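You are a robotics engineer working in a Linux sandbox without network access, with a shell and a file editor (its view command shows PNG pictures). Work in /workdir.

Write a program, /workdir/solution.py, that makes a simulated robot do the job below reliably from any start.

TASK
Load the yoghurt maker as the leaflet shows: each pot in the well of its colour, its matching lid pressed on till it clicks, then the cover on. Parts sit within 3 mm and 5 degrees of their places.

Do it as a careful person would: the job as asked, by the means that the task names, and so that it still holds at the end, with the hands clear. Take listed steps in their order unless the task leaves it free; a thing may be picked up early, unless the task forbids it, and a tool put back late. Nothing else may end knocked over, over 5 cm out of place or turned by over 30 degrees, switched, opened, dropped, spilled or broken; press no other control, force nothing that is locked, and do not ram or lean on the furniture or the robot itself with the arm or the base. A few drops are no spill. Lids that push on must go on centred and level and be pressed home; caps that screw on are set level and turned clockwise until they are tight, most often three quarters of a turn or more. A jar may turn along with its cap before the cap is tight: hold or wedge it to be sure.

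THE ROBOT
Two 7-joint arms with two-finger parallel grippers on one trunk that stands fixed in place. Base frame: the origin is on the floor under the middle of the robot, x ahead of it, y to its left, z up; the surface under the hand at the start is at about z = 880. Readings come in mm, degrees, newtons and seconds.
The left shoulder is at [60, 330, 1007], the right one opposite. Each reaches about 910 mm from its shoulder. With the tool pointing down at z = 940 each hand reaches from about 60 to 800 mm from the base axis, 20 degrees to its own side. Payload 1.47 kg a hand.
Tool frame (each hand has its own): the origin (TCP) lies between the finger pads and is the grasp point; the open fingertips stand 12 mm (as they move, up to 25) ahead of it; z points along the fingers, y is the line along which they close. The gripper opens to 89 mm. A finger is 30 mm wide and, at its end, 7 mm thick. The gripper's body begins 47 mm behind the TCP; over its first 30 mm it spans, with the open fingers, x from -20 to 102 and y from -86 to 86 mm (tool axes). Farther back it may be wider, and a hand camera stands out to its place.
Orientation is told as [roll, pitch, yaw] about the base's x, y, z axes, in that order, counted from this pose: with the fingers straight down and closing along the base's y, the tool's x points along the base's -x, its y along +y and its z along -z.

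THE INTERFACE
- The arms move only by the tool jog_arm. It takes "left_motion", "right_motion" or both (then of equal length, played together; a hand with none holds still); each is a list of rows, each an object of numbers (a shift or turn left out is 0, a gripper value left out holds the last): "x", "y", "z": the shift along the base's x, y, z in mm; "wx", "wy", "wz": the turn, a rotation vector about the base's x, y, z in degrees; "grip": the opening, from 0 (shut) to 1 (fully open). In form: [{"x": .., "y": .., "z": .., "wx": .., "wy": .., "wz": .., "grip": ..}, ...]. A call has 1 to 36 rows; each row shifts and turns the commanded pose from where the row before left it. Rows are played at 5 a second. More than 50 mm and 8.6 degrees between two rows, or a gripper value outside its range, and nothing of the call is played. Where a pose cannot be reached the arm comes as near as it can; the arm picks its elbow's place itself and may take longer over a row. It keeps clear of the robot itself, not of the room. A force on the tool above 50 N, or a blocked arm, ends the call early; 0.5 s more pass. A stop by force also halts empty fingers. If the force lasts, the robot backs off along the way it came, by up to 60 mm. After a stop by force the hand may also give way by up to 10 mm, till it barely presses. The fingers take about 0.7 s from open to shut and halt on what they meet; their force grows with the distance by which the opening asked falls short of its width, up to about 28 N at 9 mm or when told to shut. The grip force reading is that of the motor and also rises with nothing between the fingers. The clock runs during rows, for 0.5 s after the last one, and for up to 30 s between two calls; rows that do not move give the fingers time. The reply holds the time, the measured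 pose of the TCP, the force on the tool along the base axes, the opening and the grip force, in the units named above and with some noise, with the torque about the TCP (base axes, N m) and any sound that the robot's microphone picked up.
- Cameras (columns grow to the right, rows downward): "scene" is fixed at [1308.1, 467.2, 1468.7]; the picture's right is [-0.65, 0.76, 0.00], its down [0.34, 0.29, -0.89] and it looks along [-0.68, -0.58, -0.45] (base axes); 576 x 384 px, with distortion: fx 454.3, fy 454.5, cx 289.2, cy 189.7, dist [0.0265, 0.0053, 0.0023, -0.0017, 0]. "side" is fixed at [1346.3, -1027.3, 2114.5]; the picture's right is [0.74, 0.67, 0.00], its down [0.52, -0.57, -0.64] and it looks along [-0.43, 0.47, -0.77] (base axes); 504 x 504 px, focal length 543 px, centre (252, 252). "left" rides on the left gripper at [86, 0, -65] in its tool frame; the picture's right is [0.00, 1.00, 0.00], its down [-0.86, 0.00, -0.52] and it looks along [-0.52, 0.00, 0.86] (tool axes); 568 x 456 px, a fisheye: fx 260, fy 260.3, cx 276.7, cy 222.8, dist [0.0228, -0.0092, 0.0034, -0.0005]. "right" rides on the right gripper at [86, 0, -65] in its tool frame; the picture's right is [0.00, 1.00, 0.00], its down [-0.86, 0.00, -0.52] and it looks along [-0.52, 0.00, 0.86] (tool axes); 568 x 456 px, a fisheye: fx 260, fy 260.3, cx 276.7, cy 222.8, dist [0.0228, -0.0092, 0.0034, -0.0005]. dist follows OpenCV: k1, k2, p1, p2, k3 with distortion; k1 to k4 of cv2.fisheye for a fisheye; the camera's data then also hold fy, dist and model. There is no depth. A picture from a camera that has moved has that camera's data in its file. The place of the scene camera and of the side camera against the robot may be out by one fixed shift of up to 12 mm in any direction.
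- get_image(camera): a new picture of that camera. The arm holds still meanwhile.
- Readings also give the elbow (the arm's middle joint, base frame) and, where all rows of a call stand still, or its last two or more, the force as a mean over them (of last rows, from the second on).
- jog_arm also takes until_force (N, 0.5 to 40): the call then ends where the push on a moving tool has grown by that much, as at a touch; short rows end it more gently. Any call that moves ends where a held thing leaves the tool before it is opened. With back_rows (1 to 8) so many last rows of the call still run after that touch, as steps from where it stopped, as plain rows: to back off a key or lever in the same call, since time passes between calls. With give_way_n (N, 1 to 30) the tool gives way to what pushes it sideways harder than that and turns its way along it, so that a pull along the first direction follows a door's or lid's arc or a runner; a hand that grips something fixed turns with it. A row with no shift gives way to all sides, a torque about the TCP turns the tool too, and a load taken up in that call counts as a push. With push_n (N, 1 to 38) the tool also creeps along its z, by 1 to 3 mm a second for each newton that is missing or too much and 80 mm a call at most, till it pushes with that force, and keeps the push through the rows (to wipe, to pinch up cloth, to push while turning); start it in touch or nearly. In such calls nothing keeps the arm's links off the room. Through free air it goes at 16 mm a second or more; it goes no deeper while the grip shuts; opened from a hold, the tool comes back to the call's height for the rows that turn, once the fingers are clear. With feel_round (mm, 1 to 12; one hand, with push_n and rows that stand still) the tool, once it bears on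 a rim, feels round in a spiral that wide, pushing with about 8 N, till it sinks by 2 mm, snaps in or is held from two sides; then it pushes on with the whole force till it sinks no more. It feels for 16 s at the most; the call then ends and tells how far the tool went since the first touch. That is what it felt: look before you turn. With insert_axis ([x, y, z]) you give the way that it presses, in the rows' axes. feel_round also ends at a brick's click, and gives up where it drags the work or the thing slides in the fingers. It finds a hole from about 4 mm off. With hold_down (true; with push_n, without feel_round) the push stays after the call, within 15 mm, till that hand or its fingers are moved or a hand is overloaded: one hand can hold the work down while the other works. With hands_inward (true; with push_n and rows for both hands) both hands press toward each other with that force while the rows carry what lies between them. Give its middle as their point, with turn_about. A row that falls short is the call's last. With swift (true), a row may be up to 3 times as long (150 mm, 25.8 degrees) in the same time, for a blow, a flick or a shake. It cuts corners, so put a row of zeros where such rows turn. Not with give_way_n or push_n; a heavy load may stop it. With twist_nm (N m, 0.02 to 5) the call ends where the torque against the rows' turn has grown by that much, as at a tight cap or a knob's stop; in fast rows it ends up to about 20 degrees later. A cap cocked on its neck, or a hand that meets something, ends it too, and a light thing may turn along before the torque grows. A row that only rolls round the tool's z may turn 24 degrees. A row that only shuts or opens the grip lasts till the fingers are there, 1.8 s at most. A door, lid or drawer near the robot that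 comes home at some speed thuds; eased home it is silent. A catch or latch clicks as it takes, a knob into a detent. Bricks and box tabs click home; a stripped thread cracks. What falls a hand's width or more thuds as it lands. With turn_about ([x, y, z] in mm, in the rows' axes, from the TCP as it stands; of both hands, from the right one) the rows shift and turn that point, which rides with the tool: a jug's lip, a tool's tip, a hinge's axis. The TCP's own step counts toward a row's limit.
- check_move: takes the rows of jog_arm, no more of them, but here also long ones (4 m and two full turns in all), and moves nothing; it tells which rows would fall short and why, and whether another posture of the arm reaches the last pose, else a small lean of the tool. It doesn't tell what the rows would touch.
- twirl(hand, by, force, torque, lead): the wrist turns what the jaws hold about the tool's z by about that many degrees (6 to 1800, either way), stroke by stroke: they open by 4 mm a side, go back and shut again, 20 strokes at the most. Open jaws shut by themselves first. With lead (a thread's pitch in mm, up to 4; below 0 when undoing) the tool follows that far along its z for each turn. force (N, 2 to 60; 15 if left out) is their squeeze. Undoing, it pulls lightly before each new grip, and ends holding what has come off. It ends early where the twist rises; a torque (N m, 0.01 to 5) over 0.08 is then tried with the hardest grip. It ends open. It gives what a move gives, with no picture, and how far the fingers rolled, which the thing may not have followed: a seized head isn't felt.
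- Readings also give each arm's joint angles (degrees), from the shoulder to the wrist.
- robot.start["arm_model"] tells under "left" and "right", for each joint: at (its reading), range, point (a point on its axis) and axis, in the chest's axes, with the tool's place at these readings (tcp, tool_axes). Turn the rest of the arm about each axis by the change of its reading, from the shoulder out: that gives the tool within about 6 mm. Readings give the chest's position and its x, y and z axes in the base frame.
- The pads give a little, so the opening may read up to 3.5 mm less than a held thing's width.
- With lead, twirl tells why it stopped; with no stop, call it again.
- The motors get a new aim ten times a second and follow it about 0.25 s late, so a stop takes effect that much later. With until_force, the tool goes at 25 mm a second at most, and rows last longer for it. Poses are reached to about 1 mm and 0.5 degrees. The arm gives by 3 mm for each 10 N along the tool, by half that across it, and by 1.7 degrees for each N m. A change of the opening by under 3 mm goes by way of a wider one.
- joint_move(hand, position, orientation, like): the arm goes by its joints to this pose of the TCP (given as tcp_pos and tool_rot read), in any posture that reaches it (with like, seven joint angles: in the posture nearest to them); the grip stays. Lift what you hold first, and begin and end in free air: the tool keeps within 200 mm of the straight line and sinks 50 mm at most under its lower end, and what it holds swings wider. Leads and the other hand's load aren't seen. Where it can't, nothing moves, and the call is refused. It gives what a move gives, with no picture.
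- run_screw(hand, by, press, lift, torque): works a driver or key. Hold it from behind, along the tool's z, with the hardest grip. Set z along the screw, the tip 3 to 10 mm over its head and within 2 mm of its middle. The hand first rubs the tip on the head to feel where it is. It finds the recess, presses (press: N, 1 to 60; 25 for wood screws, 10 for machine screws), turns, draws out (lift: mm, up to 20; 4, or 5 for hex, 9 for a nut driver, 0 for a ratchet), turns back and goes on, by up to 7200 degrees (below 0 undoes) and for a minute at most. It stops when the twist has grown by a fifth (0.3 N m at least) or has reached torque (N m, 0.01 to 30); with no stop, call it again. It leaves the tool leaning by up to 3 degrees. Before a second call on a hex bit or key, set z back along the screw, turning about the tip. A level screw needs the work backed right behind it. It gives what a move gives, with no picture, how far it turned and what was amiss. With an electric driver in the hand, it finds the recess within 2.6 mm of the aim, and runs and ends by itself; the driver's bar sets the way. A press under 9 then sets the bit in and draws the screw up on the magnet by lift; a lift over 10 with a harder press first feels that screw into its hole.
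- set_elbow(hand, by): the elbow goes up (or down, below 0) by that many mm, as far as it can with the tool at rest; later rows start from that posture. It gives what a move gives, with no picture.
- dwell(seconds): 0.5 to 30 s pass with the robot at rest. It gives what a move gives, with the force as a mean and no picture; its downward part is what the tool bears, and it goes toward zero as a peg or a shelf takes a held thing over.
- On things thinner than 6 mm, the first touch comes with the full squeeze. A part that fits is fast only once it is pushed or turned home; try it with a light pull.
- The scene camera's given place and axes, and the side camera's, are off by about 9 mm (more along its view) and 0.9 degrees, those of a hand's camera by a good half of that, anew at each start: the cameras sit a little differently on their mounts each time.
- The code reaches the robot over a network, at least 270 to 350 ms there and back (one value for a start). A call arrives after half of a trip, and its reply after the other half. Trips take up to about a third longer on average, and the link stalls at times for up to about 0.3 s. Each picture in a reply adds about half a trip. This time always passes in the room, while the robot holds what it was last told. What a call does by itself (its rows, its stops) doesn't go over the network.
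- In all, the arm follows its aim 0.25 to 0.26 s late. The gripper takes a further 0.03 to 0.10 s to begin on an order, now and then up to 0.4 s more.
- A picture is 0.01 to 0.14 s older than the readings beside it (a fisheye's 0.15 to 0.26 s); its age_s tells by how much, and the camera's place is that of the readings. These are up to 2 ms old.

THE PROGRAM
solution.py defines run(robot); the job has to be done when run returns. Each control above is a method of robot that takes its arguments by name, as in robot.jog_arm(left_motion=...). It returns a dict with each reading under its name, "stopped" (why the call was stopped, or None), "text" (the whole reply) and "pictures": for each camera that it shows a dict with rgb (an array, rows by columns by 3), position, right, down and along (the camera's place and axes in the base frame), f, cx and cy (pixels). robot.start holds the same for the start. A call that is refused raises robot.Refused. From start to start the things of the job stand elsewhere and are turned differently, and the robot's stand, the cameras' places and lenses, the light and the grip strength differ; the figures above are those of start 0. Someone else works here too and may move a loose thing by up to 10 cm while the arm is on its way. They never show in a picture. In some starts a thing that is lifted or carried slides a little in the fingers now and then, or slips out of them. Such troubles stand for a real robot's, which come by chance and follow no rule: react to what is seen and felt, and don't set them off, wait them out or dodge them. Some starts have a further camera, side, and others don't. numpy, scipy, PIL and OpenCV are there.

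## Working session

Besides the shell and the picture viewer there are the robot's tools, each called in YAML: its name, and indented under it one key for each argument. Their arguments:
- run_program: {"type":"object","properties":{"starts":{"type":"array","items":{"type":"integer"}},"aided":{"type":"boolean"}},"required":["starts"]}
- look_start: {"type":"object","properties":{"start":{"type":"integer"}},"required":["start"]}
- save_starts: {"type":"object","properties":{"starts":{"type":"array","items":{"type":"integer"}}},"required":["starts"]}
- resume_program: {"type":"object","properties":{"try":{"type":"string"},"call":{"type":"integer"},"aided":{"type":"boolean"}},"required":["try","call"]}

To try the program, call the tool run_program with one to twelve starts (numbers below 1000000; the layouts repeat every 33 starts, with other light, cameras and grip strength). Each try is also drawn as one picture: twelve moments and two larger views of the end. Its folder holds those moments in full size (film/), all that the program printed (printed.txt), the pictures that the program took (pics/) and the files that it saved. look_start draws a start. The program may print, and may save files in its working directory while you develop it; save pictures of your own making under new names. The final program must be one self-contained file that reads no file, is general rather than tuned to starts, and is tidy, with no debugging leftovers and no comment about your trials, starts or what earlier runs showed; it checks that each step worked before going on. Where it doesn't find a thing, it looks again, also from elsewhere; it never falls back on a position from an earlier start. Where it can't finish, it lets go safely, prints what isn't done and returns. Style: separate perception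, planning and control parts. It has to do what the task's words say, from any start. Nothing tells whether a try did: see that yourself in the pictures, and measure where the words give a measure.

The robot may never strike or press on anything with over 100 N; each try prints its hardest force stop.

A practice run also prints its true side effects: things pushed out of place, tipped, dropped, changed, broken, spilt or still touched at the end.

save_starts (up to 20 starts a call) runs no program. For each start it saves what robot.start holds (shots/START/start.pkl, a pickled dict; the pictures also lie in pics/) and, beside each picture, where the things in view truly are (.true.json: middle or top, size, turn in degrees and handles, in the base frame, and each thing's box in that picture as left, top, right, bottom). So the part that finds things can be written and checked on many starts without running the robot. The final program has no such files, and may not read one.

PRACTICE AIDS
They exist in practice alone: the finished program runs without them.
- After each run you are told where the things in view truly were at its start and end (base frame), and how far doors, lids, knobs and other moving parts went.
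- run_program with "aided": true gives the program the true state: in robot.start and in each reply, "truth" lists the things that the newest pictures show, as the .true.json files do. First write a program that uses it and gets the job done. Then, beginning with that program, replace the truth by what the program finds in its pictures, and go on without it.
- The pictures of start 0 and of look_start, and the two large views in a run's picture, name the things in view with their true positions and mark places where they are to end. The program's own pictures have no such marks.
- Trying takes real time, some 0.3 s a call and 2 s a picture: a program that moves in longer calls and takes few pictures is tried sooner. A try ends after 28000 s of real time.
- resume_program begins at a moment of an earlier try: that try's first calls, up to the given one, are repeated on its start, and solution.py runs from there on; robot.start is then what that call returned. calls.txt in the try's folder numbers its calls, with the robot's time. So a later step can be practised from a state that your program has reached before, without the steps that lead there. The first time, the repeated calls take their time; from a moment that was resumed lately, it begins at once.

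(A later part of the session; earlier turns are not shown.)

run_program:
  starts: [97,55,56,62,71,76,79,35]
  aided: true

```text
start 97: the program ran to its end; ended at 770 s after 401 calls; force stops 0; side effects: none; picture: runs/025_start97/film.png
truly, at the start (base frame, mm): yoghurt maker middle [605.0, -280.0, 905.0], turned -90.0 degrees; plain yoghurt pot middle [676.0, 6.0, 925.0], turned -88.0 degrees; strawberry yoghurt pot middle [583.0, 86.0, 925.0], turned -61.0 degrees; lemon yoghurt pot middle [665.0, 177.0, 925.0], turned -106.0 degrees; pistachio yoghurt pot middle [578.0, 171.0, 925.0], turned -70.0 degrees; blueberry yoghurt pot middle [682.0, -80.0, 925.0], turned -79.0 degrees; chocolate yoghurt pot middle [670.0, 91.0, 925.0], turned -97.0 degrees; yoghurt maker cover middle [617.0, -527.0, 927.0], turned -93.0 degrees; white pot lid middle [453.0, -101.0, 894.0], turned -74.0 degrees; red pot lid middle [561.0, -110.0, 897.0], turned -98.0 degrees; yellow pot lid middle [435.0, -260.0, 888.0], turned 80.0 degrees; green pot lid middle [436.0, 73.0, 894.0], turned 115.0 degrees; blue pot lid middle [589.0, 0.0, 897.0], turned 94.0 degrees; brown pot lid middle [502.0, -6.0, 897.0], turned 94.0 degrees; lever middle [662.0, 320.0, 1069.0], turned to 0.1 degrees (shut 0.0, open 85.0); yoghurt pot board middle [586.0, 43.0, 884.0], turned -86.0 degrees
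truly, at the end (base frame, mm): yoghurt maker middle [605.0, -280.0, 905.0], turned -90.0 degrees; plain yoghurt pot middle [609.0, -352.0, 940.0], turned 14.0 degrees; strawberry yoghurt pot middle [672.0, -315.0, 940.0], turned 30.0 degrees; lemon yoghurt pot middle [670.0, -244.0, 940.0], turned 160.0 degrees; pistachio yoghurt pot middle [608.0, -208.0, 940.0], turned 99.0 degrees; blueberry yoghurt pot middle [546.0, -243.0, 940.0], turned -172.0 degrees; chocolate yoghurt pot middle [546.0, -315.0, 940.0], turned 171.0 degrees; yoghurt maker cover middle [609.0, -281.0, 971.0], turned -68.0 degrees; white pot lid middle [609.0, -352.0, 973.0], turned 128.0 degrees; red pot lid middle [672.0, -315.0, 973.0], turned 161.0 degrees; yellow pot lid middle [670.0, -244.0, 973.0], turned 62.0 degrees; green pot lid middle [608.0, -208.0, 973.0], turned 102.0 degrees; blue pot lid middle [546.0, -243.0, 973.0], turned -6.0 degrees; brown pot lid middle [546.0, -315.0, 973.0], turned 51.0 degrees; nut bowl middle [520.0, 460.0, 901.0], turned 90.0 degrees; lever middle [662.0, 320.0, 1069.0], turned to 0.1 degrees (shut 0.0, open 85.0)
truly, parts that move: lever turns from 0 (shut) to 85 (open) degrees: 0.1 at the start, 0.1 to 0.1 on the way, 0.1 at the end; switch turns from -7 (shut) to 7 (open) degrees: -7 at the start, -7 to -7 on the way, -7 at the end; vent key slides from 0 (shut) to 2 (open) mm: -0 at the start, -0 to -0 on the way, -0 at the end; second upper bench drawer from the left slides from 0 (shut) to 405 (open) mm: 0 at the start, 0 to 0 on the way, 0 at the end; sandwich press switch turns from -7 (shut) to 7 (open) degrees: -7 at the start, -7 to -7 on the way, -7 at the end; reamer turns from 0 (shut) to 90 (open) degrees: 0 at the start, 0 to 0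 on the way, 0 at the end; third upper bench drawer from the left slides from 0 (shut) to 405 (open) mm: 0 at the start, 0 to 0 on the way, 0 at the end
faults {'green pot': 'lift'}
drop green pot lift [-281.  188.   66.]
green pot: it slipped out of the fingers; looking again
The yoghurt maker is loaded and covered.
real 1240 cpu 91 MB 342

start 55: the program ran to its end; ended at 906 s after 456 calls; force stops 0; side effects: none; picture: runs/025_start55/film.png
truly, at the start (base frame, mm): yoghurt maker middle [611.0, -284.0, 905.0], turned -90.0 degrees; plain yoghurt pot middle [697.0, -11.0, 925.0], turned -92.0 degrees; strawberry yoghurt pot middle [610.0, 75.0, 925.0], turned -65.0 degrees; lemon yoghurt pot middle [697.0, 161.0, 925.0], turned -110.0 degrees; pistachio yoghurt pot middle [595.0, 192.0, 925.0], turned 158.0 degrees; blueberry yoghurt pot middle [537.0, -44.0, 925.0], turned 91.0 degrees; chocolate yoghurt pot middle [697.0, 75.0, 925.0], turned -101.0 degrees; yoghurt maker cover middle [581.0, -538.0, 927.0], turned -90.0 degrees; white pot lid middle [468.0, 198.0, 893.0], turned -4.0 degrees; red pot lid middle [456.0, -9.0, 893.0], turned -79.0 degrees; yellow pot lid middle [610.0, -97.0, 897.0], turned 90.0 degrees; green pot lid middle [340.0, 58.0, 888.0], turned 102.0 degrees; blue pot lid middle [610.0, -11.0, 897.0], turned 90.0 degrees; brown pot lid middle [421.0, -212.0, 888.0], turned 19.0 degrees; lever middle [662.0, 320.0, 1069.0], turned to 0.1 degrees (shut 0.0, open 85.0); yoghurt pot board middle [610.0, 32.0, 884.0], turned -90.0 degrees
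truly, at the end (base frame, mm): yoghurt maker middle [611.0, -283.0, 905.0], turned -90.0 degrees; plain yoghurt pot middle [615.0, -355.0, 940.0], turned -71.0 degrees; strawberry yoghurt pot middle [678.0, -319.0, 940.0], turned -125.0 degrees; lemon yoghurt pot middle [678.0, -248.0, 940.0], turned 166.0 degrees; pistachio yoghurt pot middle [615.0, -211.0, 940.0], turned -45.0 degrees; blueberry yoghurt pot middle [552.0, -247.0, 940.0], turned -8.0 degrees; chocolate yoghurt pot middle [552.0, -319.0, 940.0], turned 175.0 degrees; yoghurt maker cover middle [615.0, -284.0, 971.0], turned -64.0 degrees; white pot lid middle [615.0, -355.0, 973.0], turned -122.0 degrees; red pot lid middle [678.0, -319.0, 973.0], turned 150.0 degrees; yellow pot lid middle [678.0, -248.0, 973.0], turned 78.0 degrees; green pot lid middle [615.0, -211.0, 973.0], turned 74.0 degrees; blue pot lid middle [552.0, -247.0, 973.0], turned -8.0 degrees; brown pot lid middle [552.0, -319.0, 973.0], turned -7.0 degrees; walnut middle [507.0, 452.0, 903.0], turned -54.0 degrees; nut bowl middle [520.0, 460.0, 901.0], turned 90.0 degrees
truly, parts that move: lever turns from 0 (shut) to 85 (open) degrees: 0.1 at the start, 0.1 to 0.1 on the way, 0.1 at the end; switch turns from -7 (shut) to 7 (open) degrees: -7 at the start, -7 to -7 on the way, -7 at the end; vent key slides from 0 (shut) to 2 (open) mm: -0 at the start, -0 to -0 on the way, -0 at the end; second upper bench drawer from the left slides from 0 (shut) to 405 (open) mm: 0 at the start, 0 to 0 on the way, 0 at the end; sandwich press switch turns from -7 (shut) to 7 (open) degrees: -7 at the start, -7 to -7 on the way, -7 at the end; reamer turns from 0 (shut) to 90 (open) degrees: 0 at the start, 0 to 0 on the way, 0 at the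 end; third upper bench drawer from the left slides from 0 (shut) to 405 (open) mm: 0 at the start, 0 to 0 on the way, 0 at the end; second lower bench drawer from the left slides from 0 (shut) to 405 (open) mm: 0 at the start, 0 to 0 on the way, 0 at the end
faults {'green pot': 'hide16'}
green pot: the fingers did not get round it; looking again
drop green pot hide16 [-12.   8.  68.]
yellow lid: it sits off its place; looking again
white lid: the fingers did not get round it; looking again
The yoghurt maker is loaded and covered.
real 1455 cpu 108 MB 345

start 56: the program ran to its end; ended at 692 s after 357 calls; force stops 0; side effects: none; picture: runs/025_start56/film.png
truly, at the start (base frame, mm): yoghurt maker middle [595.0, -135.0, 905.0], turned -92.0 degrees; plain yoghurt pot middle [695.0, 138.0, 925.0], turned -90.0 degrees; strawberry yoghurt pot middle [605.0, 221.0, 925.0], turned -63.0 degrees; lemon yoghurt pot middle [690.0, 310.0, 925.0], turned -108.0 degrees; pistachio yoghurt pot middle [568.0, 319.0, 925.0], turned -66.0 degrees; blueberry yoghurt pot middle [697.0, 52.0, 925.0], turned -81.0 degrees; chocolate yoghurt pot middle [692.0, 224.0, 925.0], turned -99.0 degrees; yoghurt maker cover middle [605.0, -385.0, 927.0], turned -97.0 degrees; white pot lid middle [371.0, 104.0, 888.0], turned -66.0 degrees; red pot lid middle [389.0, 272.0, 888.0], turned -25.0 degrees; yellow pot lid middle [616.0, 99.0, 897.0], turned 163.0 degrees; green pot lid middle [518.0, 219.0, 897.0], turned 92.0 degrees; blue pot lid middle [473.0, 50.0, 896.0], turned 82.0 degrees; brown pot lid middle [521.0, 133.0, 897.0], turned 92.0 degrees; yoghurt pot board middle [607.0, 178.0, 884.0], turned -88.0 degrees; lever middle [662.0, 470.0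, 1069.0], turned to 0.1 degrees (shut 0.0, open 85.0)
truly, at the end (base frame, mm): yoghurt maker middle [595.0, -135.0, 905.0], turned -92.0 degrees; plain yoghurt pot middle [597.0, -206.0, 940.0], turned 110.0 degrees; strawberry yoghurt pot middle [660.0, -172.0, 940.0], turned -152.0 degrees; lemon yoghurt pot middle [661.0, -100.0, 940.0], turned 114.0 degrees; pistachio yoghurt pot middle [600.0, -63.0, 940.0], turned -148.0 degrees; blueberry yoghurt pot middle [536.0, -97.0, 940.0], turned -91.0 degrees; chocolate yoghurt pot middle [536.0, -169.0, 940.0], turned -109.0 degrees; yoghurt maker cover middle [599.0, -134.0, 971.0], turned -71.0 degrees; white pot lid middle [597.0, -206.0, 973.0], turned -94.0 degrees; red pot lid middle [660.0, -172.0, 973.0], turned -177.0 degrees; yellow pot lid middle [661.0, -100.0, 973.0], turned -155.0 degrees; green pot lid middle [600.0, -63.0, 973.0], turned 58.0 degrees; blue pot lid middle [536.0, -97.0, 973.0], turned 123.0 degrees; brown pot lid middle [536.0, -169.0, 973.0], turned 27.0 degrees; lever middle [662.0, 470.0, 1069.0], turned to 0.1 degrees (shut 0.0, open 85.0); walnut middle [507.0, 602.0, 903.0], turned -54.0 degrees
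truly, parts that move: lever turns from 0 (shut) to 85 (open) degrees: 0.1 at the start, 0.1 to 0.1 on the way, 0.1 at the end; switch turns from -7 (shut) to 7 (open) degrees: -7 at the start, -7 to -7 on the way, -7 at the end; second upper bench drawer from the left slides from 0 (shut) to 405 (open) mm: 0 at the start, 0 to 0 on the way, 0 at the end; sandwich press switch turns from -7 (shut) to 7 (open) degrees: -7 at the start, -7 to -7 on the way, -7 at the end; third upper bench drawer from the left slides from 0 (shut) to 405 (open) mm: 0 at the start, 0 to 0 on the way, 0 at the end; reamer turns from 0 (shut) to 90 (open) degrees: 0 at the start, 0 to 0 on the way, 0 at the end
faults {'yellow lid': 'lift'}
yellow pot: the fingers did not get round it; looking again
drop yellow lid lift [-45. 199. -42.]
yellow lid: it slipped out of the fingers; looking again
The yoghurt maker is loaded and covered.
real 1136 cpu 38 MB 297

start 62: the program ran to its end; ended at 710 s after 366 calls; force stops 0; side effects: none; picture: runs/025_start62/film.png
truly, at the start (base frame, mm): yoghurt maker middle [618.0, -233.0, 905.0], turned -90.0 degrees; plain yoghurt pot middle [684.0, -20.0, 925.0], turned 173.0 degrees; strawberry yoghurt pot middle [610.0, 125.0, 925.0], turned -65.0 degrees; lemon yoghurt pot middle [697.0, 211.0, 925.0], turned -110.0 degrees; pistachio yoghurt pot middle [610.0, 211.0, 925.0], turned -74.0 degrees; blueberry yoghurt pot middle [412.0, -96.0, 916.0], turned -175.0 degrees; chocolate yoghurt pot middle [697.0, 125.0, 925.0], turned -101.0 degrees; yoghurt maker cover middle [607.0, -479.0, 927.0], turned -92.0 degrees; white pot lid middle [470.0, 239.0, 894.0], turned -169.0 degrees; red pot lid middle [523.0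, -47.0, 897.0], turned 90.0 degrees; yellow pot lid middle [610.0, -47.0, 897.0], turned 90.0 degrees; green pot lid middle [388.0, 20.0, 888.0], turned 56.0 degrees; blue pot lid middle [610.0, 39.0, 897.0], turned 90.0 degrees; brown pot lid middle [523.0, 39.0, 897.0], turned 90.0 degrees; yoghurt pot board middle [610.0, 82.0, 884.0], turned -90.0 degrees; lever middle [662.0, 370.0, 1069.0], turned to 0.1 degrees (shut 0.0, open 85.0)
truly, at the end (base frame, mm): yoghurt maker middle [618.0, -233.0, 905.0], turned -90.0 degrees; plain yoghurt pot middle [621.0, -306.0, 940.0], turned 65.0 degrees; strawberry yoghurt pot middle [684.0, -268.0, 940.0], turned -166.0 degrees; lemon yoghurt pot middle [683.0, -197.0, 940.0], turned 76.0 degrees; pistachio yoghurt pot middle [621.0, -162.0, 940.0], turned 166.0 degrees; blueberry yoghurt pot middle [559.0, -197.0, 940.0], turned 176.0 degrees; chocolate yoghurt pot middle [560.0, -269.0, 940.0], turned 173.0 degrees; yoghurt maker cover middle [621.0, -233.0, 971.0], turned -67.0 degrees; white pot lid middle [621.0, -306.0, 973.0], turned 10.0 degrees; red pot lid middle [684.0, -268.0, 973.0], turned -5.0 degrees; yellow pot lid middle [683.0, -197.0, 973.0], turned 80.0 degrees; green pot lid middle [621.0, -162.0, 973.0], turned 39.0 degrees; blue pot lid middle [559.0, -197.0, 973.0], turned 43.0 degrees; brown pot lid middle [560.0, -269.0, 973.0], turned 44.0 degrees; walnut middle [507.0, 502.0, 903.0], turned -54.0 degrees; nut bowl middle [520.0, 510.0, 901.0], turned 90.0 degrees
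truly, parts that move: lever turns from 0 (shut) to 85 (open) degrees: 0.1 at the start, 0.1 to 0.1 on the way, 0.1 at the end; switch turns from -7 (shut) to 7 (open) degrees: -7 at the start, -7 to -7 on the way, -7 at the end; second upper bench drawer from the left slides from 0 (shut) to 405 (open) mm: 0 at the start, 0 to 0 on the way, 0 at the end; sandwich press switch turns from -7 (shut) to 7 (open) degrees: -7 at the start, -7 to -7 on the way, -7 at the end; third upper bench drawer from the left slides from 0 (shut) to 405 (open) mm: 0 at the start, 0 to 0 on the way, 0 at the end; reamer turns from 0 (shut) to 90 (open) degrees: 0 at the start, 0 to 0 on the way, 0 at the end
faults {'blue lid': 'mid'}
yellow pot: it is not where it was; looking again
drop blue lid mid [ 44. 195. -20.]
blue lid: it slipped out of the fingers; looking again
The yoghurt maker is loaded and covered.
real 1183 cpu 38 MB 299

start 71: the program ran to its end; ended at 828 s after 412 calls; force stops 0; side effects: none; picture: runs/025_start71/film.png
truly, at the start (base frame, mm): yoghurt maker middle [568.0, -195.0, 905.0], turned -1.0 degrees; plain yoghurt pot middle [697.0, 89.0, 925.0], turned -92.0 degrees; strawberry yoghurt pot middle [405.0, 61.0, 916.0], turned -164.0 degrees; lemon yoghurt pot middle [697.0, 261.0, 925.0], turned -110.0 degrees; pistachio yoghurt pot middle [606.0, 187.0, 925.0], turned 129.0 degrees; blueberry yoghurt pot middle [416.0, 155.0, 916.0], turned 81.0 degrees; chocolate yoghurt pot middle [697.0, 175.0, 925.0], turned -101.0 degrees; yoghurt maker cover middle [542.0, -446.0, 927.0], turned 91.0 degrees; white pot lid middle [466.0, 262.0, 894.0], turned 16.0 degrees; red pot lid middle [497.0, -7.0, 897.0], turned -113.0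 degrees; yellow pot lid middle [610.0, 3.0, 897.0], turned 90.0 degrees; green pot lid middle [523.0, 175.0, 897.0], turned 90.0 degrees; blue pot lid middle [610.0, 89.0, 897.0], turned 90.0 degrees; brown pot lid middle [523.0, 89.0, 897.0], turned 90.0 degrees; yoghurt pot board middle [610.0, 132.0, 884.0], turned -90.0 degrees; lever middle [662.0, 420.0, 1069.0], turned to 0.1 degrees (shut 0.0, open 85.0)
truly, at the end (base frame, mm): yoghurt maker middle [568.0, -195.0, 905.0], turned -1.0 degrees; plain yoghurt pot middle [650.0, -199.0, 947.0], turned -106.0 degrees; strawberry yoghurt pot middle [606.0, -131.0, 940.0], turned -178.0 degrees; lemon yoghurt pot middle [533.0, -129.0, 940.0], turned -157.0 degrees; pistachio yoghurt pot middle [497.0, -191.0, 940.0], turned -167.0 degrees; blueberry yoghurt pot middle [532.0, -254.0, 940.0], turned 37.0 degrees; chocolate yoghurt pot middle [603.0, -255.0, 940.0], turned 142.0 degrees; yoghurt maker cover middle [542.0, -446.0, 927.0], turned 91.0 degrees; white pot lid middle [553.0, -199.0, 932.0], turned -51.0 degrees; red pot lid middle [497.0, -7.0, 897.0], turned -113.0 degrees; yellow pot lid middle [610.0, 3.0, 897.0], turned 90.0 degrees; green pot lid middle [523.0, 175.0, 897.0], turned 90.0 degrees; blue pot lid middle [610.0, 89.0, 897.0], turned 90.0 degrees; brown pot lid middle [523.0, 89.0, 897.0], turned 90.0 degrees; lever middle [662.0, 420.0, 1069.0], turned to 0.1 degrees (shut 0.0, open 85.0); walnut middle [507.0, 552.0, 903.0], turned -54.0 degrees
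truly, parts that move: lever turns from 0 (shut) to 85 (open) degrees: 0.1 at the start, 0.1 to 0.1 on the way, 0.1 at the end; switch turns from -7 (shut) to 7 (open) degrees: -7 at the start, -7 to -7 on the way, -7 at the end; second upper bench drawer from the left slides from 0 (shut) to 405 (open) mm: 0 at the start, 0 to 0 on the way, 0 at the end; sandwich press switch turns from -7 (shut) to 7 (open) degrees: -7 at the start, -7 to -7 on the way, -7 at the end; third upper bench drawer from the left slides from 0 (shut) to 405 (open) mm: 0 at the start, 0 to 0 on the way, 0 at the end; reamer turns from 0 (shut) to 90 (open) degrees: 0 at the start, 0 to 0 on the way, 0 at the end
faults {'white pot': 'hide10'}
white pot: the fingers did not get round it; looking again
drop white pot hide10 [-12.   2.  67.]
white lid: it does not go down into its place; looking again
Stopped: the white pot is lost or cannot be gripped where it is.
Not in place: white pot, yellow lid, red lid, white lid, brown lid, blue lid, green lid, cover.
real 1373 cpu 208 MB 351

start 76: the program ran to its end; ended at 954 s after 468 calls; force stops 0; side effects: none; picture: runs/025_start76/film.png
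truly, at the start (base frame, mm): yoghurt maker middle [660.0, -174.0, 905.0], turned -89.0 degrees; plain yoghurt pot middle [741.0, 134.0, 925.0], turned -112.0 degrees; strawberry yoghurt pot middle [426.0, 17.0, 916.0], turned -162.0 degrees; lemon yoghurt pot middle [747.0, 261.0, 925.0], turned -110.0 degrees; pistachio yoghurt pot middle [660.0, 261.0, 925.0], turned -74.0 degrees; blueberry yoghurt pot middle [740.0, 25.0, 925.0], turned -54.0 degrees; chocolate yoghurt pot middle [646.0, 181.0, 925.0], turned -93.0 degrees; yoghurt maker cover middle [652.0, -425.0, 927.0], turned -83.0 degrees; white pot lid middle [544.0, 291.0, 896.0], turned -164.0 degrees; red pot lid middle [573.0, 3.0, 897.0], turned 90.0 degrees; yellow pot lid middle [660.0, 3.0, 897.0], turned 90.0 degrees; green pot lid middle [573.0, 175.0, 897.0], turned 90.0 degrees; blue pot lid middle [660.0, 89.0, 897.0], turned 90.0 degrees; brown pot lid middle [427.0, 120.0, 888.0], turned 106.0 degrees; walnut middle [558.0, 552.0, 903.0], turned -54.0 degrees; walnut middle [571.0, 575.0, 902.0], turned -178.0 degrees
truly, at the end (base frame, mm): yoghurt maker middle [660.0, -174.0, 905.0], turned -89.0 degrees; plain yoghurt pot middle [664.0, -246.0, 940.0], turned 105.0 degrees; strawberry yoghurt pot middle [726.0, -208.0, 940.0], turned -35.0 degrees; lemon yoghurt pot middle [723.0, -137.0, 940.0], turned -176.0 degrees; pistachio yoghurt pot middle [660.0, -103.0, 940.0], turned 173.0 degrees; blueberry yoghurt pot middle [600.0, -140.0, 940.0], turned -90.0 degrees; chocolate yoghurt pot middle [600.0, -212.0, 940.0], turned 177.0 degrees; yoghurt maker cover middle [662.0, -176.0, 971.0], turned -59.0 degrees; white pot lid middle [664.0, -246.0, 973.0], turned -94.0 degrees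; red pot lid middle [726.0, -208.0, 973.0], turned 41.0 degrees; yellow pot lid middle [723.0, -137.0, 973.0], turned 89.0 degrees; green pot lid middle [660.0, -103.0, 973.0], turned 74.0 degrees; blue pot lid middle [600.0, -140.0, 973.0], turned 123.0 degrees; brown pot lid middle [600.0, -212.0, 973.0], turned 47.0 degrees; walnut middle [558.0, 552.0, 903.0], turned -54.0 degrees; nut bowl middle [570.0, 560.0, 901.0], turned 90.0 degrees
truly, parts that move: switch turns from -7 (shut) to 7 (open) degrees: -7 at the start, -7 to -7 on the way, -7 at the end; lever turns from 0 (shut) to 85 (open) degrees: 0.1 at the start, 0.1 to 0.1 on the way, 0.1 at the end; second upper bench drawer from the left slides from 0 (shut) to 405 (open) mm: 0 at the start, 0 to 0 on the way, 0 at the end; sandwich press switch turns from -7 (shut) to 7 (open) degrees: -7 at the start, -7 to -7 on the way, -7 at the end; reamer turns from 0 (shut) to 90 (open) degrees: 0 at the start, 0 to 0 on the way, 0 at the end; second lower bench drawer from the left slides from 0 (shut) to 405 (open) mm: 0 at the start, 0 to 0 on the way, 0 at the end; third upper bench drawer from the left slides from 0 (shut) to 405 (open) mm: 0 at the start, 0 to 0 on the way, 0 at the end
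faults {'red pot': 'hide13'}
drop red pot hide13 [-10.   7.  81.]
red lid: it does not go down into its place; looking again
The yoghurt maker is loaded and covered.
real 1548 cpu 90 MB 296

start 79: the program ran to its end; ended at 878 s after 436 calls; force stops 0; side effects: none; picture: runs/025_start79/film.png
truly, at the start (base frame, mm): yoghurt maker middle [564.0, -244.0, 905.0], turned 93.0 degrees; plain yoghurt pot middle [697.0, 39.0, 925.0], turned -92.0 degrees; strawberry yoghurt pot middle [596.0, 158.0, 925.0], turned -174.0 degrees; lemon yoghurt pot middle [692.0, 233.0, 925.0], turned 74.0 degrees; pistachio yoghurt pot middle [361.0, -15.0, 916.0], turned -136.0 degrees; blueberry yoghurt pot middle [697.0, -47.0, 925.0], turned -83.0 degrees; chocolate yoghurt pot middle [697.0, 125.0, 925.0], turned -101.0 degrees; yoghurt maker cover middle [550.0, -497.0, 927.0], turned -175.0 degrees; white pot lid middle [495.0, 245.0, 895.0], turned 162.0 degrees; red pot lid middle [471.0, -52.0, 895.0], turned -171.0 degrees; yellow pot lid middle [610.0, -47.0, 897.0], turned 90.0 degrees; green pot lid middle [523.0, 125.0, 897.0], turned 90.0 degrees; blue pot lid middle [606.0, 47.0, 897.0], turned 120.0 degrees; brown pot lid middle [523.0, 39.0, 897.0], turned 90.0 degrees; yoghurt pot board middle [610.0, 82.0, 884.0], turned -90.0 degrees; lever middle [662.0, 370.0, 1069.0], turned to 0.1 degrees (shut 0.0, open 85.0)
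truly, at the end (base frame, mm): yoghurt maker middle [564.0, -244.0, 905.0], turned 93.0 degrees; plain yoghurt pot middle [557.0, -172.0, 940.0], turned 100.0 degrees; strawberry yoghurt pot middle [497.0, -211.0, 940.0], turned 153.0 degrees; lemon yoghurt pot middle [502.0, -284.0, 940.0], turned -29.0 degrees; pistachio yoghurt pot middle [566.0, -315.0, 940.0], turned 55.0 degrees; blueberry yoghurt pot middle [626.0, -277.0, 940.0], turned -123.0 degrees; chocolate yoghurt pot middle [622.0, -204.0, 940.0], turned -168.0 degrees; yoghurt maker cover middle [550.0, -497.0, 927.0], turned -175.0 degrees; white pot lid middle [557.0, -172.0, 973.0], turned 43.0 degrees; red pot lid middle [484.0, -145.0, 909.0], turned -132.0 degrees; yellow pot lid middle [502.0, -284.0, 973.0], turned 57.0 degrees; green pot lid middle [523.0, 125.0, 897.0], turned 90.0 degrees; blue pot lid middle [606.0, 47.0, 897.0], turned 120.0 degrees; brown pot lid middle [523.0, 39.0, 897.0], turned 90.0 degrees; walnut middle [507.0, 502.0, 903.0], turned -54.0 degrees; nut bowl middle [520.0, 510.0, 901.0], turned 90.0 degrees
truly, parts that move: lever turns from 0 (shut) to 85 (open) degrees: 0.1 at the start, 0.1 to 0.1 on the way, 0.1 at the end; sandwich press switch turns from -7 (shut) to 7 (open) degrees: -7 at the start, -7 to -7 on the way, -7 at the end; switch turns from -7 (shut) to 7 (open) degrees: -7 at the start, -7 to -7 on the way, -7 at the end; reamer turns from 0 (shut) to 90 (open) degrees: 0 at the start, 0 to 0 on the way, 0 at the end
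faults {'red lid': 'near12'}
drop red lid near12 [-2. 10. 25.]
red lid: it slipped out of the fingers; looking again
Stopped: the red lid is lost or cannot be gripped where it is.
Not in place: red lid, brown lid, blue lid, green lid, cover.
real 1399 cpu 155 MB 350

start 35: the program ran to its end; ended at 1343 s after 700 calls; force stops 0; side effects: none; picture: runs/025_start35/film.png
truly, at the start (base frame, mm): yoghurt maker middle [506.0, -272.0, 905.0], turned 4.0 degrees; plain yoghurt pot middle [698.0, 6.0, 925.0], turned -92.0 degrees; strawberry yoghurt pot middle [611.0, 92.0, 925.0], turned -65.0 degrees; lemon yoghurt pot middle [698.0, 178.0, 925.0], turned -110.0 degrees; pistachio yoghurt pot middle [583.0, 178.0, 925.0], turned -104.0 degrees; blueberry yoghurt pot middle [698.0, -80.0, 925.0], turned -83.0 degrees; chocolate yoghurt pot middle [698.0, 92.0, 925.0], turned -101.0 degrees; yoghurt maker cover middle [587.0, -556.0, 927.0], turned -89.0 degrees; white pot lid middle [500.0, 173.0, 897.0], turned -170.0 degrees; red pot lid middle [477.0, -83.0, 896.0], turned 0.0 degrees; yellow pot lid middle [564.0, -95.0, 897.0], turned -105.0 degrees; green pot lid middle [524.0, 91.0, 897.0], turned 90.0 degrees; blue pot lid middle [380.0, -13.0, 888.0], turned -143.0 degrees; brown pot lid middle [524.0, 5.0, 897.0], turned 90.0 degrees; lever middle [662.0, 320.0, 1069.0], turned to 0.1 degrees (shut 0.0, open 85.0); yoghurt pot board middle [611.0, 49.0, 884.0], turned -90.0 degrees
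truly, at the end (base frame, mm): yoghurt maker middle [507.0, -272.0, 905.0], turned 4.0 degrees; plain yoghurt pot middle [578.0, -264.0, 940.0], turned 90.0 degrees; strawberry yoghurt pot middle [537.0, -204.0, 940.0], turned 73.0 degrees; lemon yoghurt pot middle [467.0, -210.0, 940.0], turned -167.0 degrees; pistachio yoghurt pot middle [434.0, -274.0, 940.0], turned -80.0 degrees; blueberry yoghurt pot middle [474.0, -335.0, 940.0], turned -119.0 degrees; chocolate yoghurt pot middle [547.0, -329.0, 940.0], turned -103.0 degrees; yoghurt maker cover middle [587.0, -556.0, 927.0], turned -89.0 degrees; white pot lid middle [578.0, -264.0, 973.0], turned 161.0 degrees; red pot lid middle [537.0, -204.0, 973.0], turned -21.0 degrees; yellow pot lid middle [467.0, -210.0, 973.0], turned 167.0 degrees; green pot lid middle [430.0, -272.0, 984.0], turned 8.0 degrees; blue pot lid middle [474.0, -335.0, 973.0], turned 175.0 degrees; brown pot lid middle [547.0, -329.0, 973.0], turned 52.0 degrees; yoghurt pot board middle [611.0, 49.0, 884.0], turned -90.0 degrees; lever middle [662.0, 320.0, 1069.0], turned to 0.1 degrees (shut 0.0, open 85.0)
truly, parts that move: lever turns from 0 (shut) to 85 (open) degrees: 0.1 at the start, 0.1 to 0.1 on the way, 0.1 at the end; vent key slides from 0 (shut) to 2 (open) mm: -0 at the start, -0 to -0 on the way, -0 at the end; second upper bench drawer from the left slides from 0 (shut) to 405 (open) mm: 0 at the start, 0 to 0 on the way, 0 at the end; sandwich press switch turns from -7 (shut) to 7 (open) degrees: -7 at the start, -7 to -7 on the way, -7 at the end; switch turns from -7 (shut) to 7 (open) degrees: -7 at the start, -7 to -7 on the way, -7 at the end; second lower bench drawer from the left slides from 0 (shut)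 to 405 (open) mm: 0 at the start, 0 to 0 on the way, 0 at the end; third upper bench drawer from the left slides from 0 (shut) to 405 (open) mm: 0 at the start, 0 to 0 on the way, 0 at the end
round it; looking again
green lid: it does not go down into its place; looking again
green lid: it does not go down into its place; looking again
green lid: it does not go down into its place; looking again
Traceback (most recent call last):
  File "solution.py", line 1597, in run
    job.run()
    ~~~~~~~^^
  File "solution.py", line 1361, in run
    self.survey()
    ~~~~~~~~~~~^^
  File "solution.py", line 1456, in survey
    views += self.tour("left", *tour) + self.tour("right", *tour)
             ~~~~~~~~~^^^^^^^^^^^^^^^
  File "solution.py", line 1409, in tour
    views.append(arm.look())
                 ~~~~~~~~^^
  File "solution.py", line 1240, in look
    view = View(self.call(self.robot.get_image, camera=self.name)["pictures"][self.name], self.gap, self.mount)
                ~~~~~~~~~^^^^^^^^^^^^^^^^^^^^^^^^^^^^^^^^^^^^^^^^
  File "solution.py", line 1234, in call
    return control(**arguments)
  File "solution.py", line 1620, in call
    if s.n >= _LIMIT: raise RuntimeError('call limit')
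                      ^^^^^^^^^^^^^^^^^^^^^^^^^^^^^^^^
RuntimeError: call limit

During handling of the above exception, another exception occurred:

Traceback (most recent call last):
  File "solution.py", line 1660, in run
    try: _run(rec)
         ~~~~^^^^^
  File "solution.py", line 1601, in run
    job.wind_up()
    ~~~~~~~~~~~^^
  File "solution.py", line 1378, in wind_up
    self.park(arm)
    ~~~~~~~~~^^^^^
  File "solution.py", line 1389, in park
    arm.travel(parking, self.planner.room(), gap=FULL_OPENING)
    ~~~~~~~~~~^^^^^^^^^^^^^^^^^^^^^^^^^^^^^^^^^^^^^^^^^^^^^^^^
  File "solution.py", line 1289, in travel
    if self.move(*corners, step=step, gap=gap):
       ~~~~~~~~~^^^^^^^^^^^^^^^^^^^^^^^^^^^^^^
  File "solution.py", line 1274, in move
    self.jog([dict(zip(("x", "y", "z", "wx", "wy", "wz"), shift), **grip) for shift in shifts], **options)
    ~~~~~~~~^^^^^^^^^^^^^^^^^^^^^^^^^^^^^^^^^^^^^^^^^^^^^^^^^^^^^^^^^^^^^^^^^^^^^^^^^^^^^^^^^^^^^^^^^^^^^^
  File "solution.py", line 1246, in jog
    self.reading = self.call(self.robot.jog_arm, **{f"{self.name}_motion": rows}, **options)
                   ~~~~~~~~~^^^^^^^^^^^^^^^^^^^^^^^^^^^^^^^^^^^^^^^^^^^^^^^^^^^^^^^^^^^^^^^^
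  File "solution.py", line 1234, in call
    return control(**arguments)
  File "solution.py", line 1620, in call
    if s.n >= _LIMIT: raise RuntimeError('call limit')
                      ^^^^^^^^^^^^^^^^^^^^^^^^^^^^^^^^
RuntimeError: call limit
real 2327 cpu 142 MB 354
```

```bash
cd /workdir; cat runs/025_start35/printed.txt | head -20; grep -n -v '^     [a-z]' runs/025_start35/fits.txt | grep -v '  maker' | cut -c1-150 | sed -n '20,140p'
```

```text
faults {'brown pot': 'hide9'}
red pot: it slipped out of the fingers; looking again
brown pot: the fingers did not get round it; looking again
drop brown pot hide9 [-8.  4. 69.]
brown lid: it does not go down into its place; looking again
green lid: it slipped out of the fingers; looking again
green lid: the fingers did not get round it; looking again
green lid: it does not go down into its place; looking again
green lid: it does not go down into its place; looking again
green lid: it does not go down into its place; looking again
Traceback (most recent call last):
  File "solution.py", line 1597, in run
    job.run()
    ~~~~~~~^^
  File "solution.py", line 1361, in run
    self.survey()
    ~~~~~~~~~~~^^
  File "solution.py", line 1456, in survey
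    views += self.tour("left", *tour) + self.tour("right", *tour)
             ~~~~~~~~~^^^^^^^^^^^^^^^
47:97 plan red pot right cost 3.0 pitch 12 
48:99 sight red pot OK q 0.85 d [ 0.  -0.3 -0. ] tilt 0.0/0 err [0.2 0.1 0.9] col 2.5
49:104  hand red pot OK q 0.98 d [-0.6 -0.3  0.4] tilt 0.6/1 err [0.1 0.5 1.1] 
50:106  hand red pot OK q 0.95 d [0.1 0.1 0. ] tilt 0.4/0 err [0.1 0.3 1.3] 
52:109   seat red pot True off [ 1.2  0.4 -0.1] False
53:112 sight red pot OK q 0.89 d [ 0.9 -0.1 -0. ] tilt 0.0/0 err [-0.3  1.   0.9] col 2.5
54:112 plan yellow pot left cost 1.8 pitch -8 
55:116 sight yellow pot OK q 0.91 d [0.8 1.  0.1] tilt 0.0/0 err [0.6 1.5 1. ] col 0.4
56:121  hand yellow pot OK q 0.93 d [-1.2  0.3  0.1] tilt 0.3/0 err [0.1 1.4 2.2] 
57:123  hand yellow pot OK q 0.97 d [-0.  -0.2  0.1] tilt 0.1/0 err [1.7 0.6 2.1] 
59:126   seat yellow pot True off [-0.4  0.3  0.9] False
60:129 sight yellow pot OK q 0.89 d [-0.1 -0.   0.1] tilt 0.0/0 err [2.2 1.3 1. ] col 0.5
61:129 plan brown pot left cost 2.1 pitch -12 spot
62:131 sight brown pot OK q 0.86 d [1.  0.6 0. ] tilt 0.0/0 err [0.9 1.  0.9] col 0.1
63:136  hand brown pot OK q 0.95 d [ 0.2  1.4 -1.5] tilt 0.3/0 err [1.4 1.  2.5] 
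64:138  hand brown pot OK q 0.85 d [ 0.  -0.  -0.1] tilt 0.1/0 err [1.5 1.2 2. ] 
65:143 sight brown pot OK q 0.85 d [ 0.8 -0.9  0. ] tilt 0.0/0 err [0.8 1.1 0.9] col 0.3
66:143 plan brown pot right cost 0.4 pitch 0 
67:147 sight brown pot OK q 0.75 d [-1.5 -0.2 -0. ] tilt 0.0/0 err [-0.7  0.9  0.9] col 2.5
69:173 found 
80:173 unseated 10 []
81:173        yellow pot q 0.77 d [-0.7  0.1 -0.6] tilt 0.3/0 err [0.1 0.8 0.3]
82:173        red pot q 0.93 d [ 0.6 -0.7 -0.3] tilt 1.0/0 err [-0.6  0.7  0.6]
83:173        white pot q 0.75 d [-0.   0.6 -0.4] tilt 0.8/0 err [-0.8  0.8  0.5]
84:173 plan brown pot right cost 0.7 pitch 0 
85:175 sight brown pot OK q 0.87 d [ 0.4 -0.8 -0. ] tilt 0.0/0 err [-0.1  0.6  0.9] col 2.5
86:180  hand brown pot OK q 0.96 d [ 0.2 -1.1  0. ] tilt 0.7/0 err [0.3 0.6 1.5] 
87:184 plan blue pot right cost 1.7 pitch -8 
88:187 sight blue pot OK q 0.90 d [ 0.  -0.7 -0.1] tilt 0.0/0 err [-0.1 -0.1  0.8] col 0.1
89:192  hand blue pot OK q 1.00 d [-1.7  0.4  0.6] tilt 0.3/0 err [-0.2  0.6  1.4] 
90:194  hand blue pot OK q 1.00 d [0.  0.1 0. ] tilt 0.6/1 err [-0.1  0.7  1.3] 
92:197   seat blue pot True off [ 0.8 -0.2  0.3] False
93:200 sight blue pot OK q 0.91 d [ 1.1 -0.2  0. ] tilt 0.0/0 err [-0.3  0.3  1. ] col 0.1
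94:200 plan green pot left cost 2.5 pitch 12 
95:205 sight green pot OK q 0.90 d [-0.5  0.8 -0. ] tilt 0.0/0 err [-0.2  1.2  0.9] col 2.5
96:210  hand green pot OK q 0.94 d [-1.   0.4  0.5] tilt 0.3/0 err [-0.3  1.5  1. ] 
97:212  hand green pot OK q 0.87 d [ 0.  -0.  -0.1] tilt 0.2/0 err [-0.9  1.7  1.5] 
99:215   seat green pot True off [ 0.8 -0.3  0.2] False
100:218 sight green pot OK q 0.76 d [ 0.8 -0.1  0. ] tilt 0.0/0 err [-0.5  1.2  0.9] col 2.5
101:218 plan white lid right cost 0.5 pitch 0 
102:222 sight white lid OK q 0.84 d [-0.2 -0.6  0.1] tilt 0.0/0 err [0.2 0.8 1.1] col 0.7
103:227  hand white lid OK q 1.00 d [-0.6  0.8  2.1] tilt 1.1/0 err [-0.4  0.5  1.1] 
104:229  hand white lid OK q 0.95 d [0.2 0.6 5.9] tilt 0.7/0 err [0.3 0.7 1.4] 
106:233   seat white lid True off [0.2 0.7 0.5] True
107:236 sight white lid OK q 0.90 d [ 0.3 -0.7  0. ] tilt 0.0/0 err [-0.  -0.3  1.1] col 0.7
108:236 plan red lid right cost 0.4 pitch 0 
109:238 sight red lid OK q 0.67 d [1.4 0.5 0.1] tilt 17.3/17 err [1.1 1.9 0. ] col 0.5
110:243  hand red lid OK q 1.00 d [-0.9 -0.3  1.1] tilt 16.4/17 err [-0.3  0.9  1.6] 
111:245  hand red lid OK q 0.97 d [-0.  -0.1 -0.1] tilt 0.2/1 err [-0.1  0.4  1.3] 
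113:249   seat red lid True off [ 0.2 -0.5 -0.4] True
114:252 sight red lid OK q 0.88 d [ 0.3 -0.1 -0. ] tilt 0.0/0 err [0.7 0.1 1. ] col 0.7
115:252 plan yellow lid right cost 0.6 pitch 0 
116:254 sight yellow lid OK q 0.92 d [ 0.6 -0.6  0. ] tilt 0.0/0 err [ 0.4 -0.2  1.1] col 0.0
117:259  hand yellow lid OK q 0.95 d [0.5 0.1 0.4] tilt 1.6/1 err [0.2 1.1 1.7] 
118:261  hand yellow lid OK q 0.95 d [-0.5 -0.1 -0.7] tilt 0.9/1 err [-0.6  0.1  0.6] 
120:265   seat yellow lid True off [ 0.7 -0.4 -0.4] True
121:268 sight yellow lid OK q 0.85 d [ 0.6 -0.9  0. ] tilt 0.0/0 err [-0.8  0.1  1.1] col 0.2
122:268 plan brown lid right cost 0.5 pitch 0 
123:270 sight brown lid OK q 0.70 d [-2.4  2.3  0. ] tilt 9.4/0 err [-1.3  2.1  0.8] col 0.3
124:275  hand brown lid OK q 1.00 d [ 0.9 -0.6  0.2] tilt 0.8/1 err [-0.1  1.1  1.6] 
125:277  hand brown lid OK q 0.98 d [-0.6 -0.5 -0.8] tilt 1.3/0 err [-0.1  0.   0.9] 
127:279   seat brown lid False off [ 0.9  0.8 17.4] False
128:282  hand brown lid OK q 0.90 d [0.7 0.2 0.6] tilt 9.6/10 err [-0.7 -0.1  0.4] 
130:284  hand brown lid OK q 0.93 d [0.1 0.1 0.1] tilt 0.3/1 err [-0.7 -0.1  0. ] 
132:286   seat brown lid False off [ 0.3  0.2 19.5] False
133:289  hand brown lid OK q 0.93 d [ 0.1 -0.1 -0. ] tilt 0.7/1 err [-1.  -0.6  0.5] 
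135:291   seat brown lid False off [ 0.5  0.1 19.8] False
136:294  hand brown lid OK q 0.92 d [-1.8  1.9  1.4] tilt 10.3/11 err [0.4 0.7 1.9] 
138:321 found 
143:321 unseated 10 ['brown pot']
144:321        yellow pot q 0.76 d [ 1.7 -0.6 -1.1] tilt 0.9/0 err [ 0.   0.8 -0.2]
145:321        red pot q 0.94 d [ 0.7 -1.2 -0.7] tilt 1.7/0 err [ 0.7 -0.2  0.2]
146:321        white pot q 0.41 d [-2.5  1.7 -1.2] tilt 4.2/0 err [-0.2  1.1 -0.4]
147:321        brown pot q 0.18 d [ 1.9 -1.  -1.8] tilt 1.0/58 err [-9.3  4.1 -6.9]
148:321        blue pot q 0.89 d [0.5 0.9 0.2] tilt 0.9/0 err [-0.8  1.   1.1]
149:321        green pot q 0.90 d [ 0.8 -0.3  0.1] tilt 0.5/0 err [0.  0.7 1. ]
151:343 found 
156:343 unseated 20 ['brown pot']
157:343        yellow pot q 0.79 d [ 1.9  0.8 -0.4] tilt 1.3/0 err [-0.1  1.2  0.5]
158:343        red pot q 0.90 d [ 0.1 -0.4  0.2] tilt 0.8/0 err [ 0.1 -0.1  1.1]
159:343        white pot q 0.44 d [-3.  -0.7 -0.1] tilt 3.9/0 err [-1.1  0.9  0.7]
160:343        brown pot q 0.20 d [ 1.   0.3 -0.8] tilt 0.7/58 err [-9.8  4.5 -5.9]
161:343        blue pot q 0.90 d [0.5 0.8 0.3] tilt 0.8/0 err [-0.9  0.9  1.2]
162:343        green pot q 0.88 d [ 0.7 -0.3  0.2] tilt 0.6/0 err [-0.1  0.6  1.1]
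164:364 found 
169:364 unseated 30 ['brown pot']
170:364        yellow pot q 0.78 d [ 1.4  1.2 -0.4] tilt 1.2/0 err [-0.4  1.4  0.5]
171:364        red pot q 0.91 d [ 0.2 -0.4  0.2] tilt 1.0/0 err [ 0.1 -0.1  1.1]
172:364        white pot q 0.44 d [-3.7 -1.5  0. ] tilt 5.1/0 err [-1.4  0.6  0.8]
173:364        brown pot q 0.18 d [ 1.4  1.  -0.6] tilt 2.1/58 err [-10.4   4.6  -5.7]
174:364        blue pot q 0.90 d [0.5 0.7 0.2] tilt 0.7/0 err [-0.9  0.8  1.1]
175:364        green pot q 0.89 d [ 0.6 -0.3  0.2] tilt 0.5/0 err [-0.2  0.5  1.1]
176:364 unseated 30 ['brown pot']
177:364        yellow pot q 0.78 d [ 1.4  1.2 -0.4] tilt 1.2/0 err [-0.4  1.4  0.5]
178:364        red pot q 0.91 d [ 0.2 -0.4  0.2] tilt 1.0/0 err [ 0.1 -0.1  1.1]
179:364        white pot q 0.44 d [-3.7 -1.5  0. ] tilt 5.1/0 err [-1.4  0.6  0.8]
180:364        brown pot q 0.18 d [ 1.4  1.  -0.6] tilt 2.1/58 err [-10.4   4.6  -5.7]
181:364        blue pot q 0.90 d [0.5 0.7 0.2] tilt 0.7/0 err [-0.9  0.8  1.1]
182:364        green pot q 0.89 d [ 0.6 -0.3  0.2] tilt 0.5/0 err [-0.2  0.5  1.1]
183:364 strays 
197:364 plan brown pot right cost 9.5 pitch 28 spot
198:366 sight brown pot OK q 0.95 d [ 1.4 -1.1 -2.4] tilt 54.5/58 err [ 0.5  0.  -0.1] col 2.5
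199:371  hand brown pot OK q 0.82 d [10.3 -2.  -4.2] tilt 47.3/58 err [ 7.6 -1.1 -1.6] 
200:373  hand brown pot OK q 1.00 d [11.1  2.2 -3.5] tilt 8.3/11 err [-1.3  1.2  1.4] 
201:375  hand brown pot OK q 0.90 d [-0.2 -0.   0.3] tilt 0.3/2 err [-1.   1.   1.4] 
202:380 sight brown pot OK q 0.78 d [ 1.5  0.  -0. ] tilt 0.0/0 err [0.5 1.  0.9] col 2.5
203:380 plan brown pot right cost 0.6 pitch 0 
204:382 sight brown pot OK q 0.84 d [-0.4 -0.2  0.1] tilt 0.0/0 err [0.1 0.8 1. ] col 0.3
205:387  hand brown pot OK q 0.96 d [-0.6 -0.   0.2] tilt 0.2/0 err [-0.   0.9  1.5] 
206:390  hand brown pot OK q 0.91 d [-0.2 -0.2 -0.2] tilt 0.3/0 err [-0.1  0.4  0.7] 
208:393   seat brown pot True off [-0.1  0.2  0.1] False
209:396 sight brown pot OK q 0.91 d [ 0.5  0.4 -0.1] tilt 0.0/0 err [-0.2  0.8  0.8] col 0.1
210:396 plan brown lid right cost 0.7 pitch 0 
211:398 sight brown lid OK q 0.96 d [-0.7 -0.9 -0.1] tilt 0.0/0 err [-0.8  0.4  1. ] col 0.1
212:403  hand brown lid OK q 1.00 d [-0.  -0.7  0.3] tilt 0.4/1 err [0.1 0.2 0.3] 
213:405  hand brown lid OK q 0.97 d [-0.1 -0.1 -0.2] tilt 1.0/1 err [-0.6  0.2  0.8] 
215:409   seat brown lid True off [ 0.6 -0.2 -0.4] True
216:412 sight brown lid OK q 0.73 d [0.6 0.2 0. ] tilt 0.0/0 err [-0.   0.6  1.1] col 0.1
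217:412 plan blue lid right cost 0.3 pitch 0 
218:414 sight blue lid OK q 0.94 d [ 0.2 -0.5 -0. ] tilt 0.0/0 err [0.  0.4 1. ] col 0.1
219:419  hand blue lid OK q 1.00 d [0.1 0.2 0.7] tilt 0.6/0 err [0.  0.7 1. ] 
```

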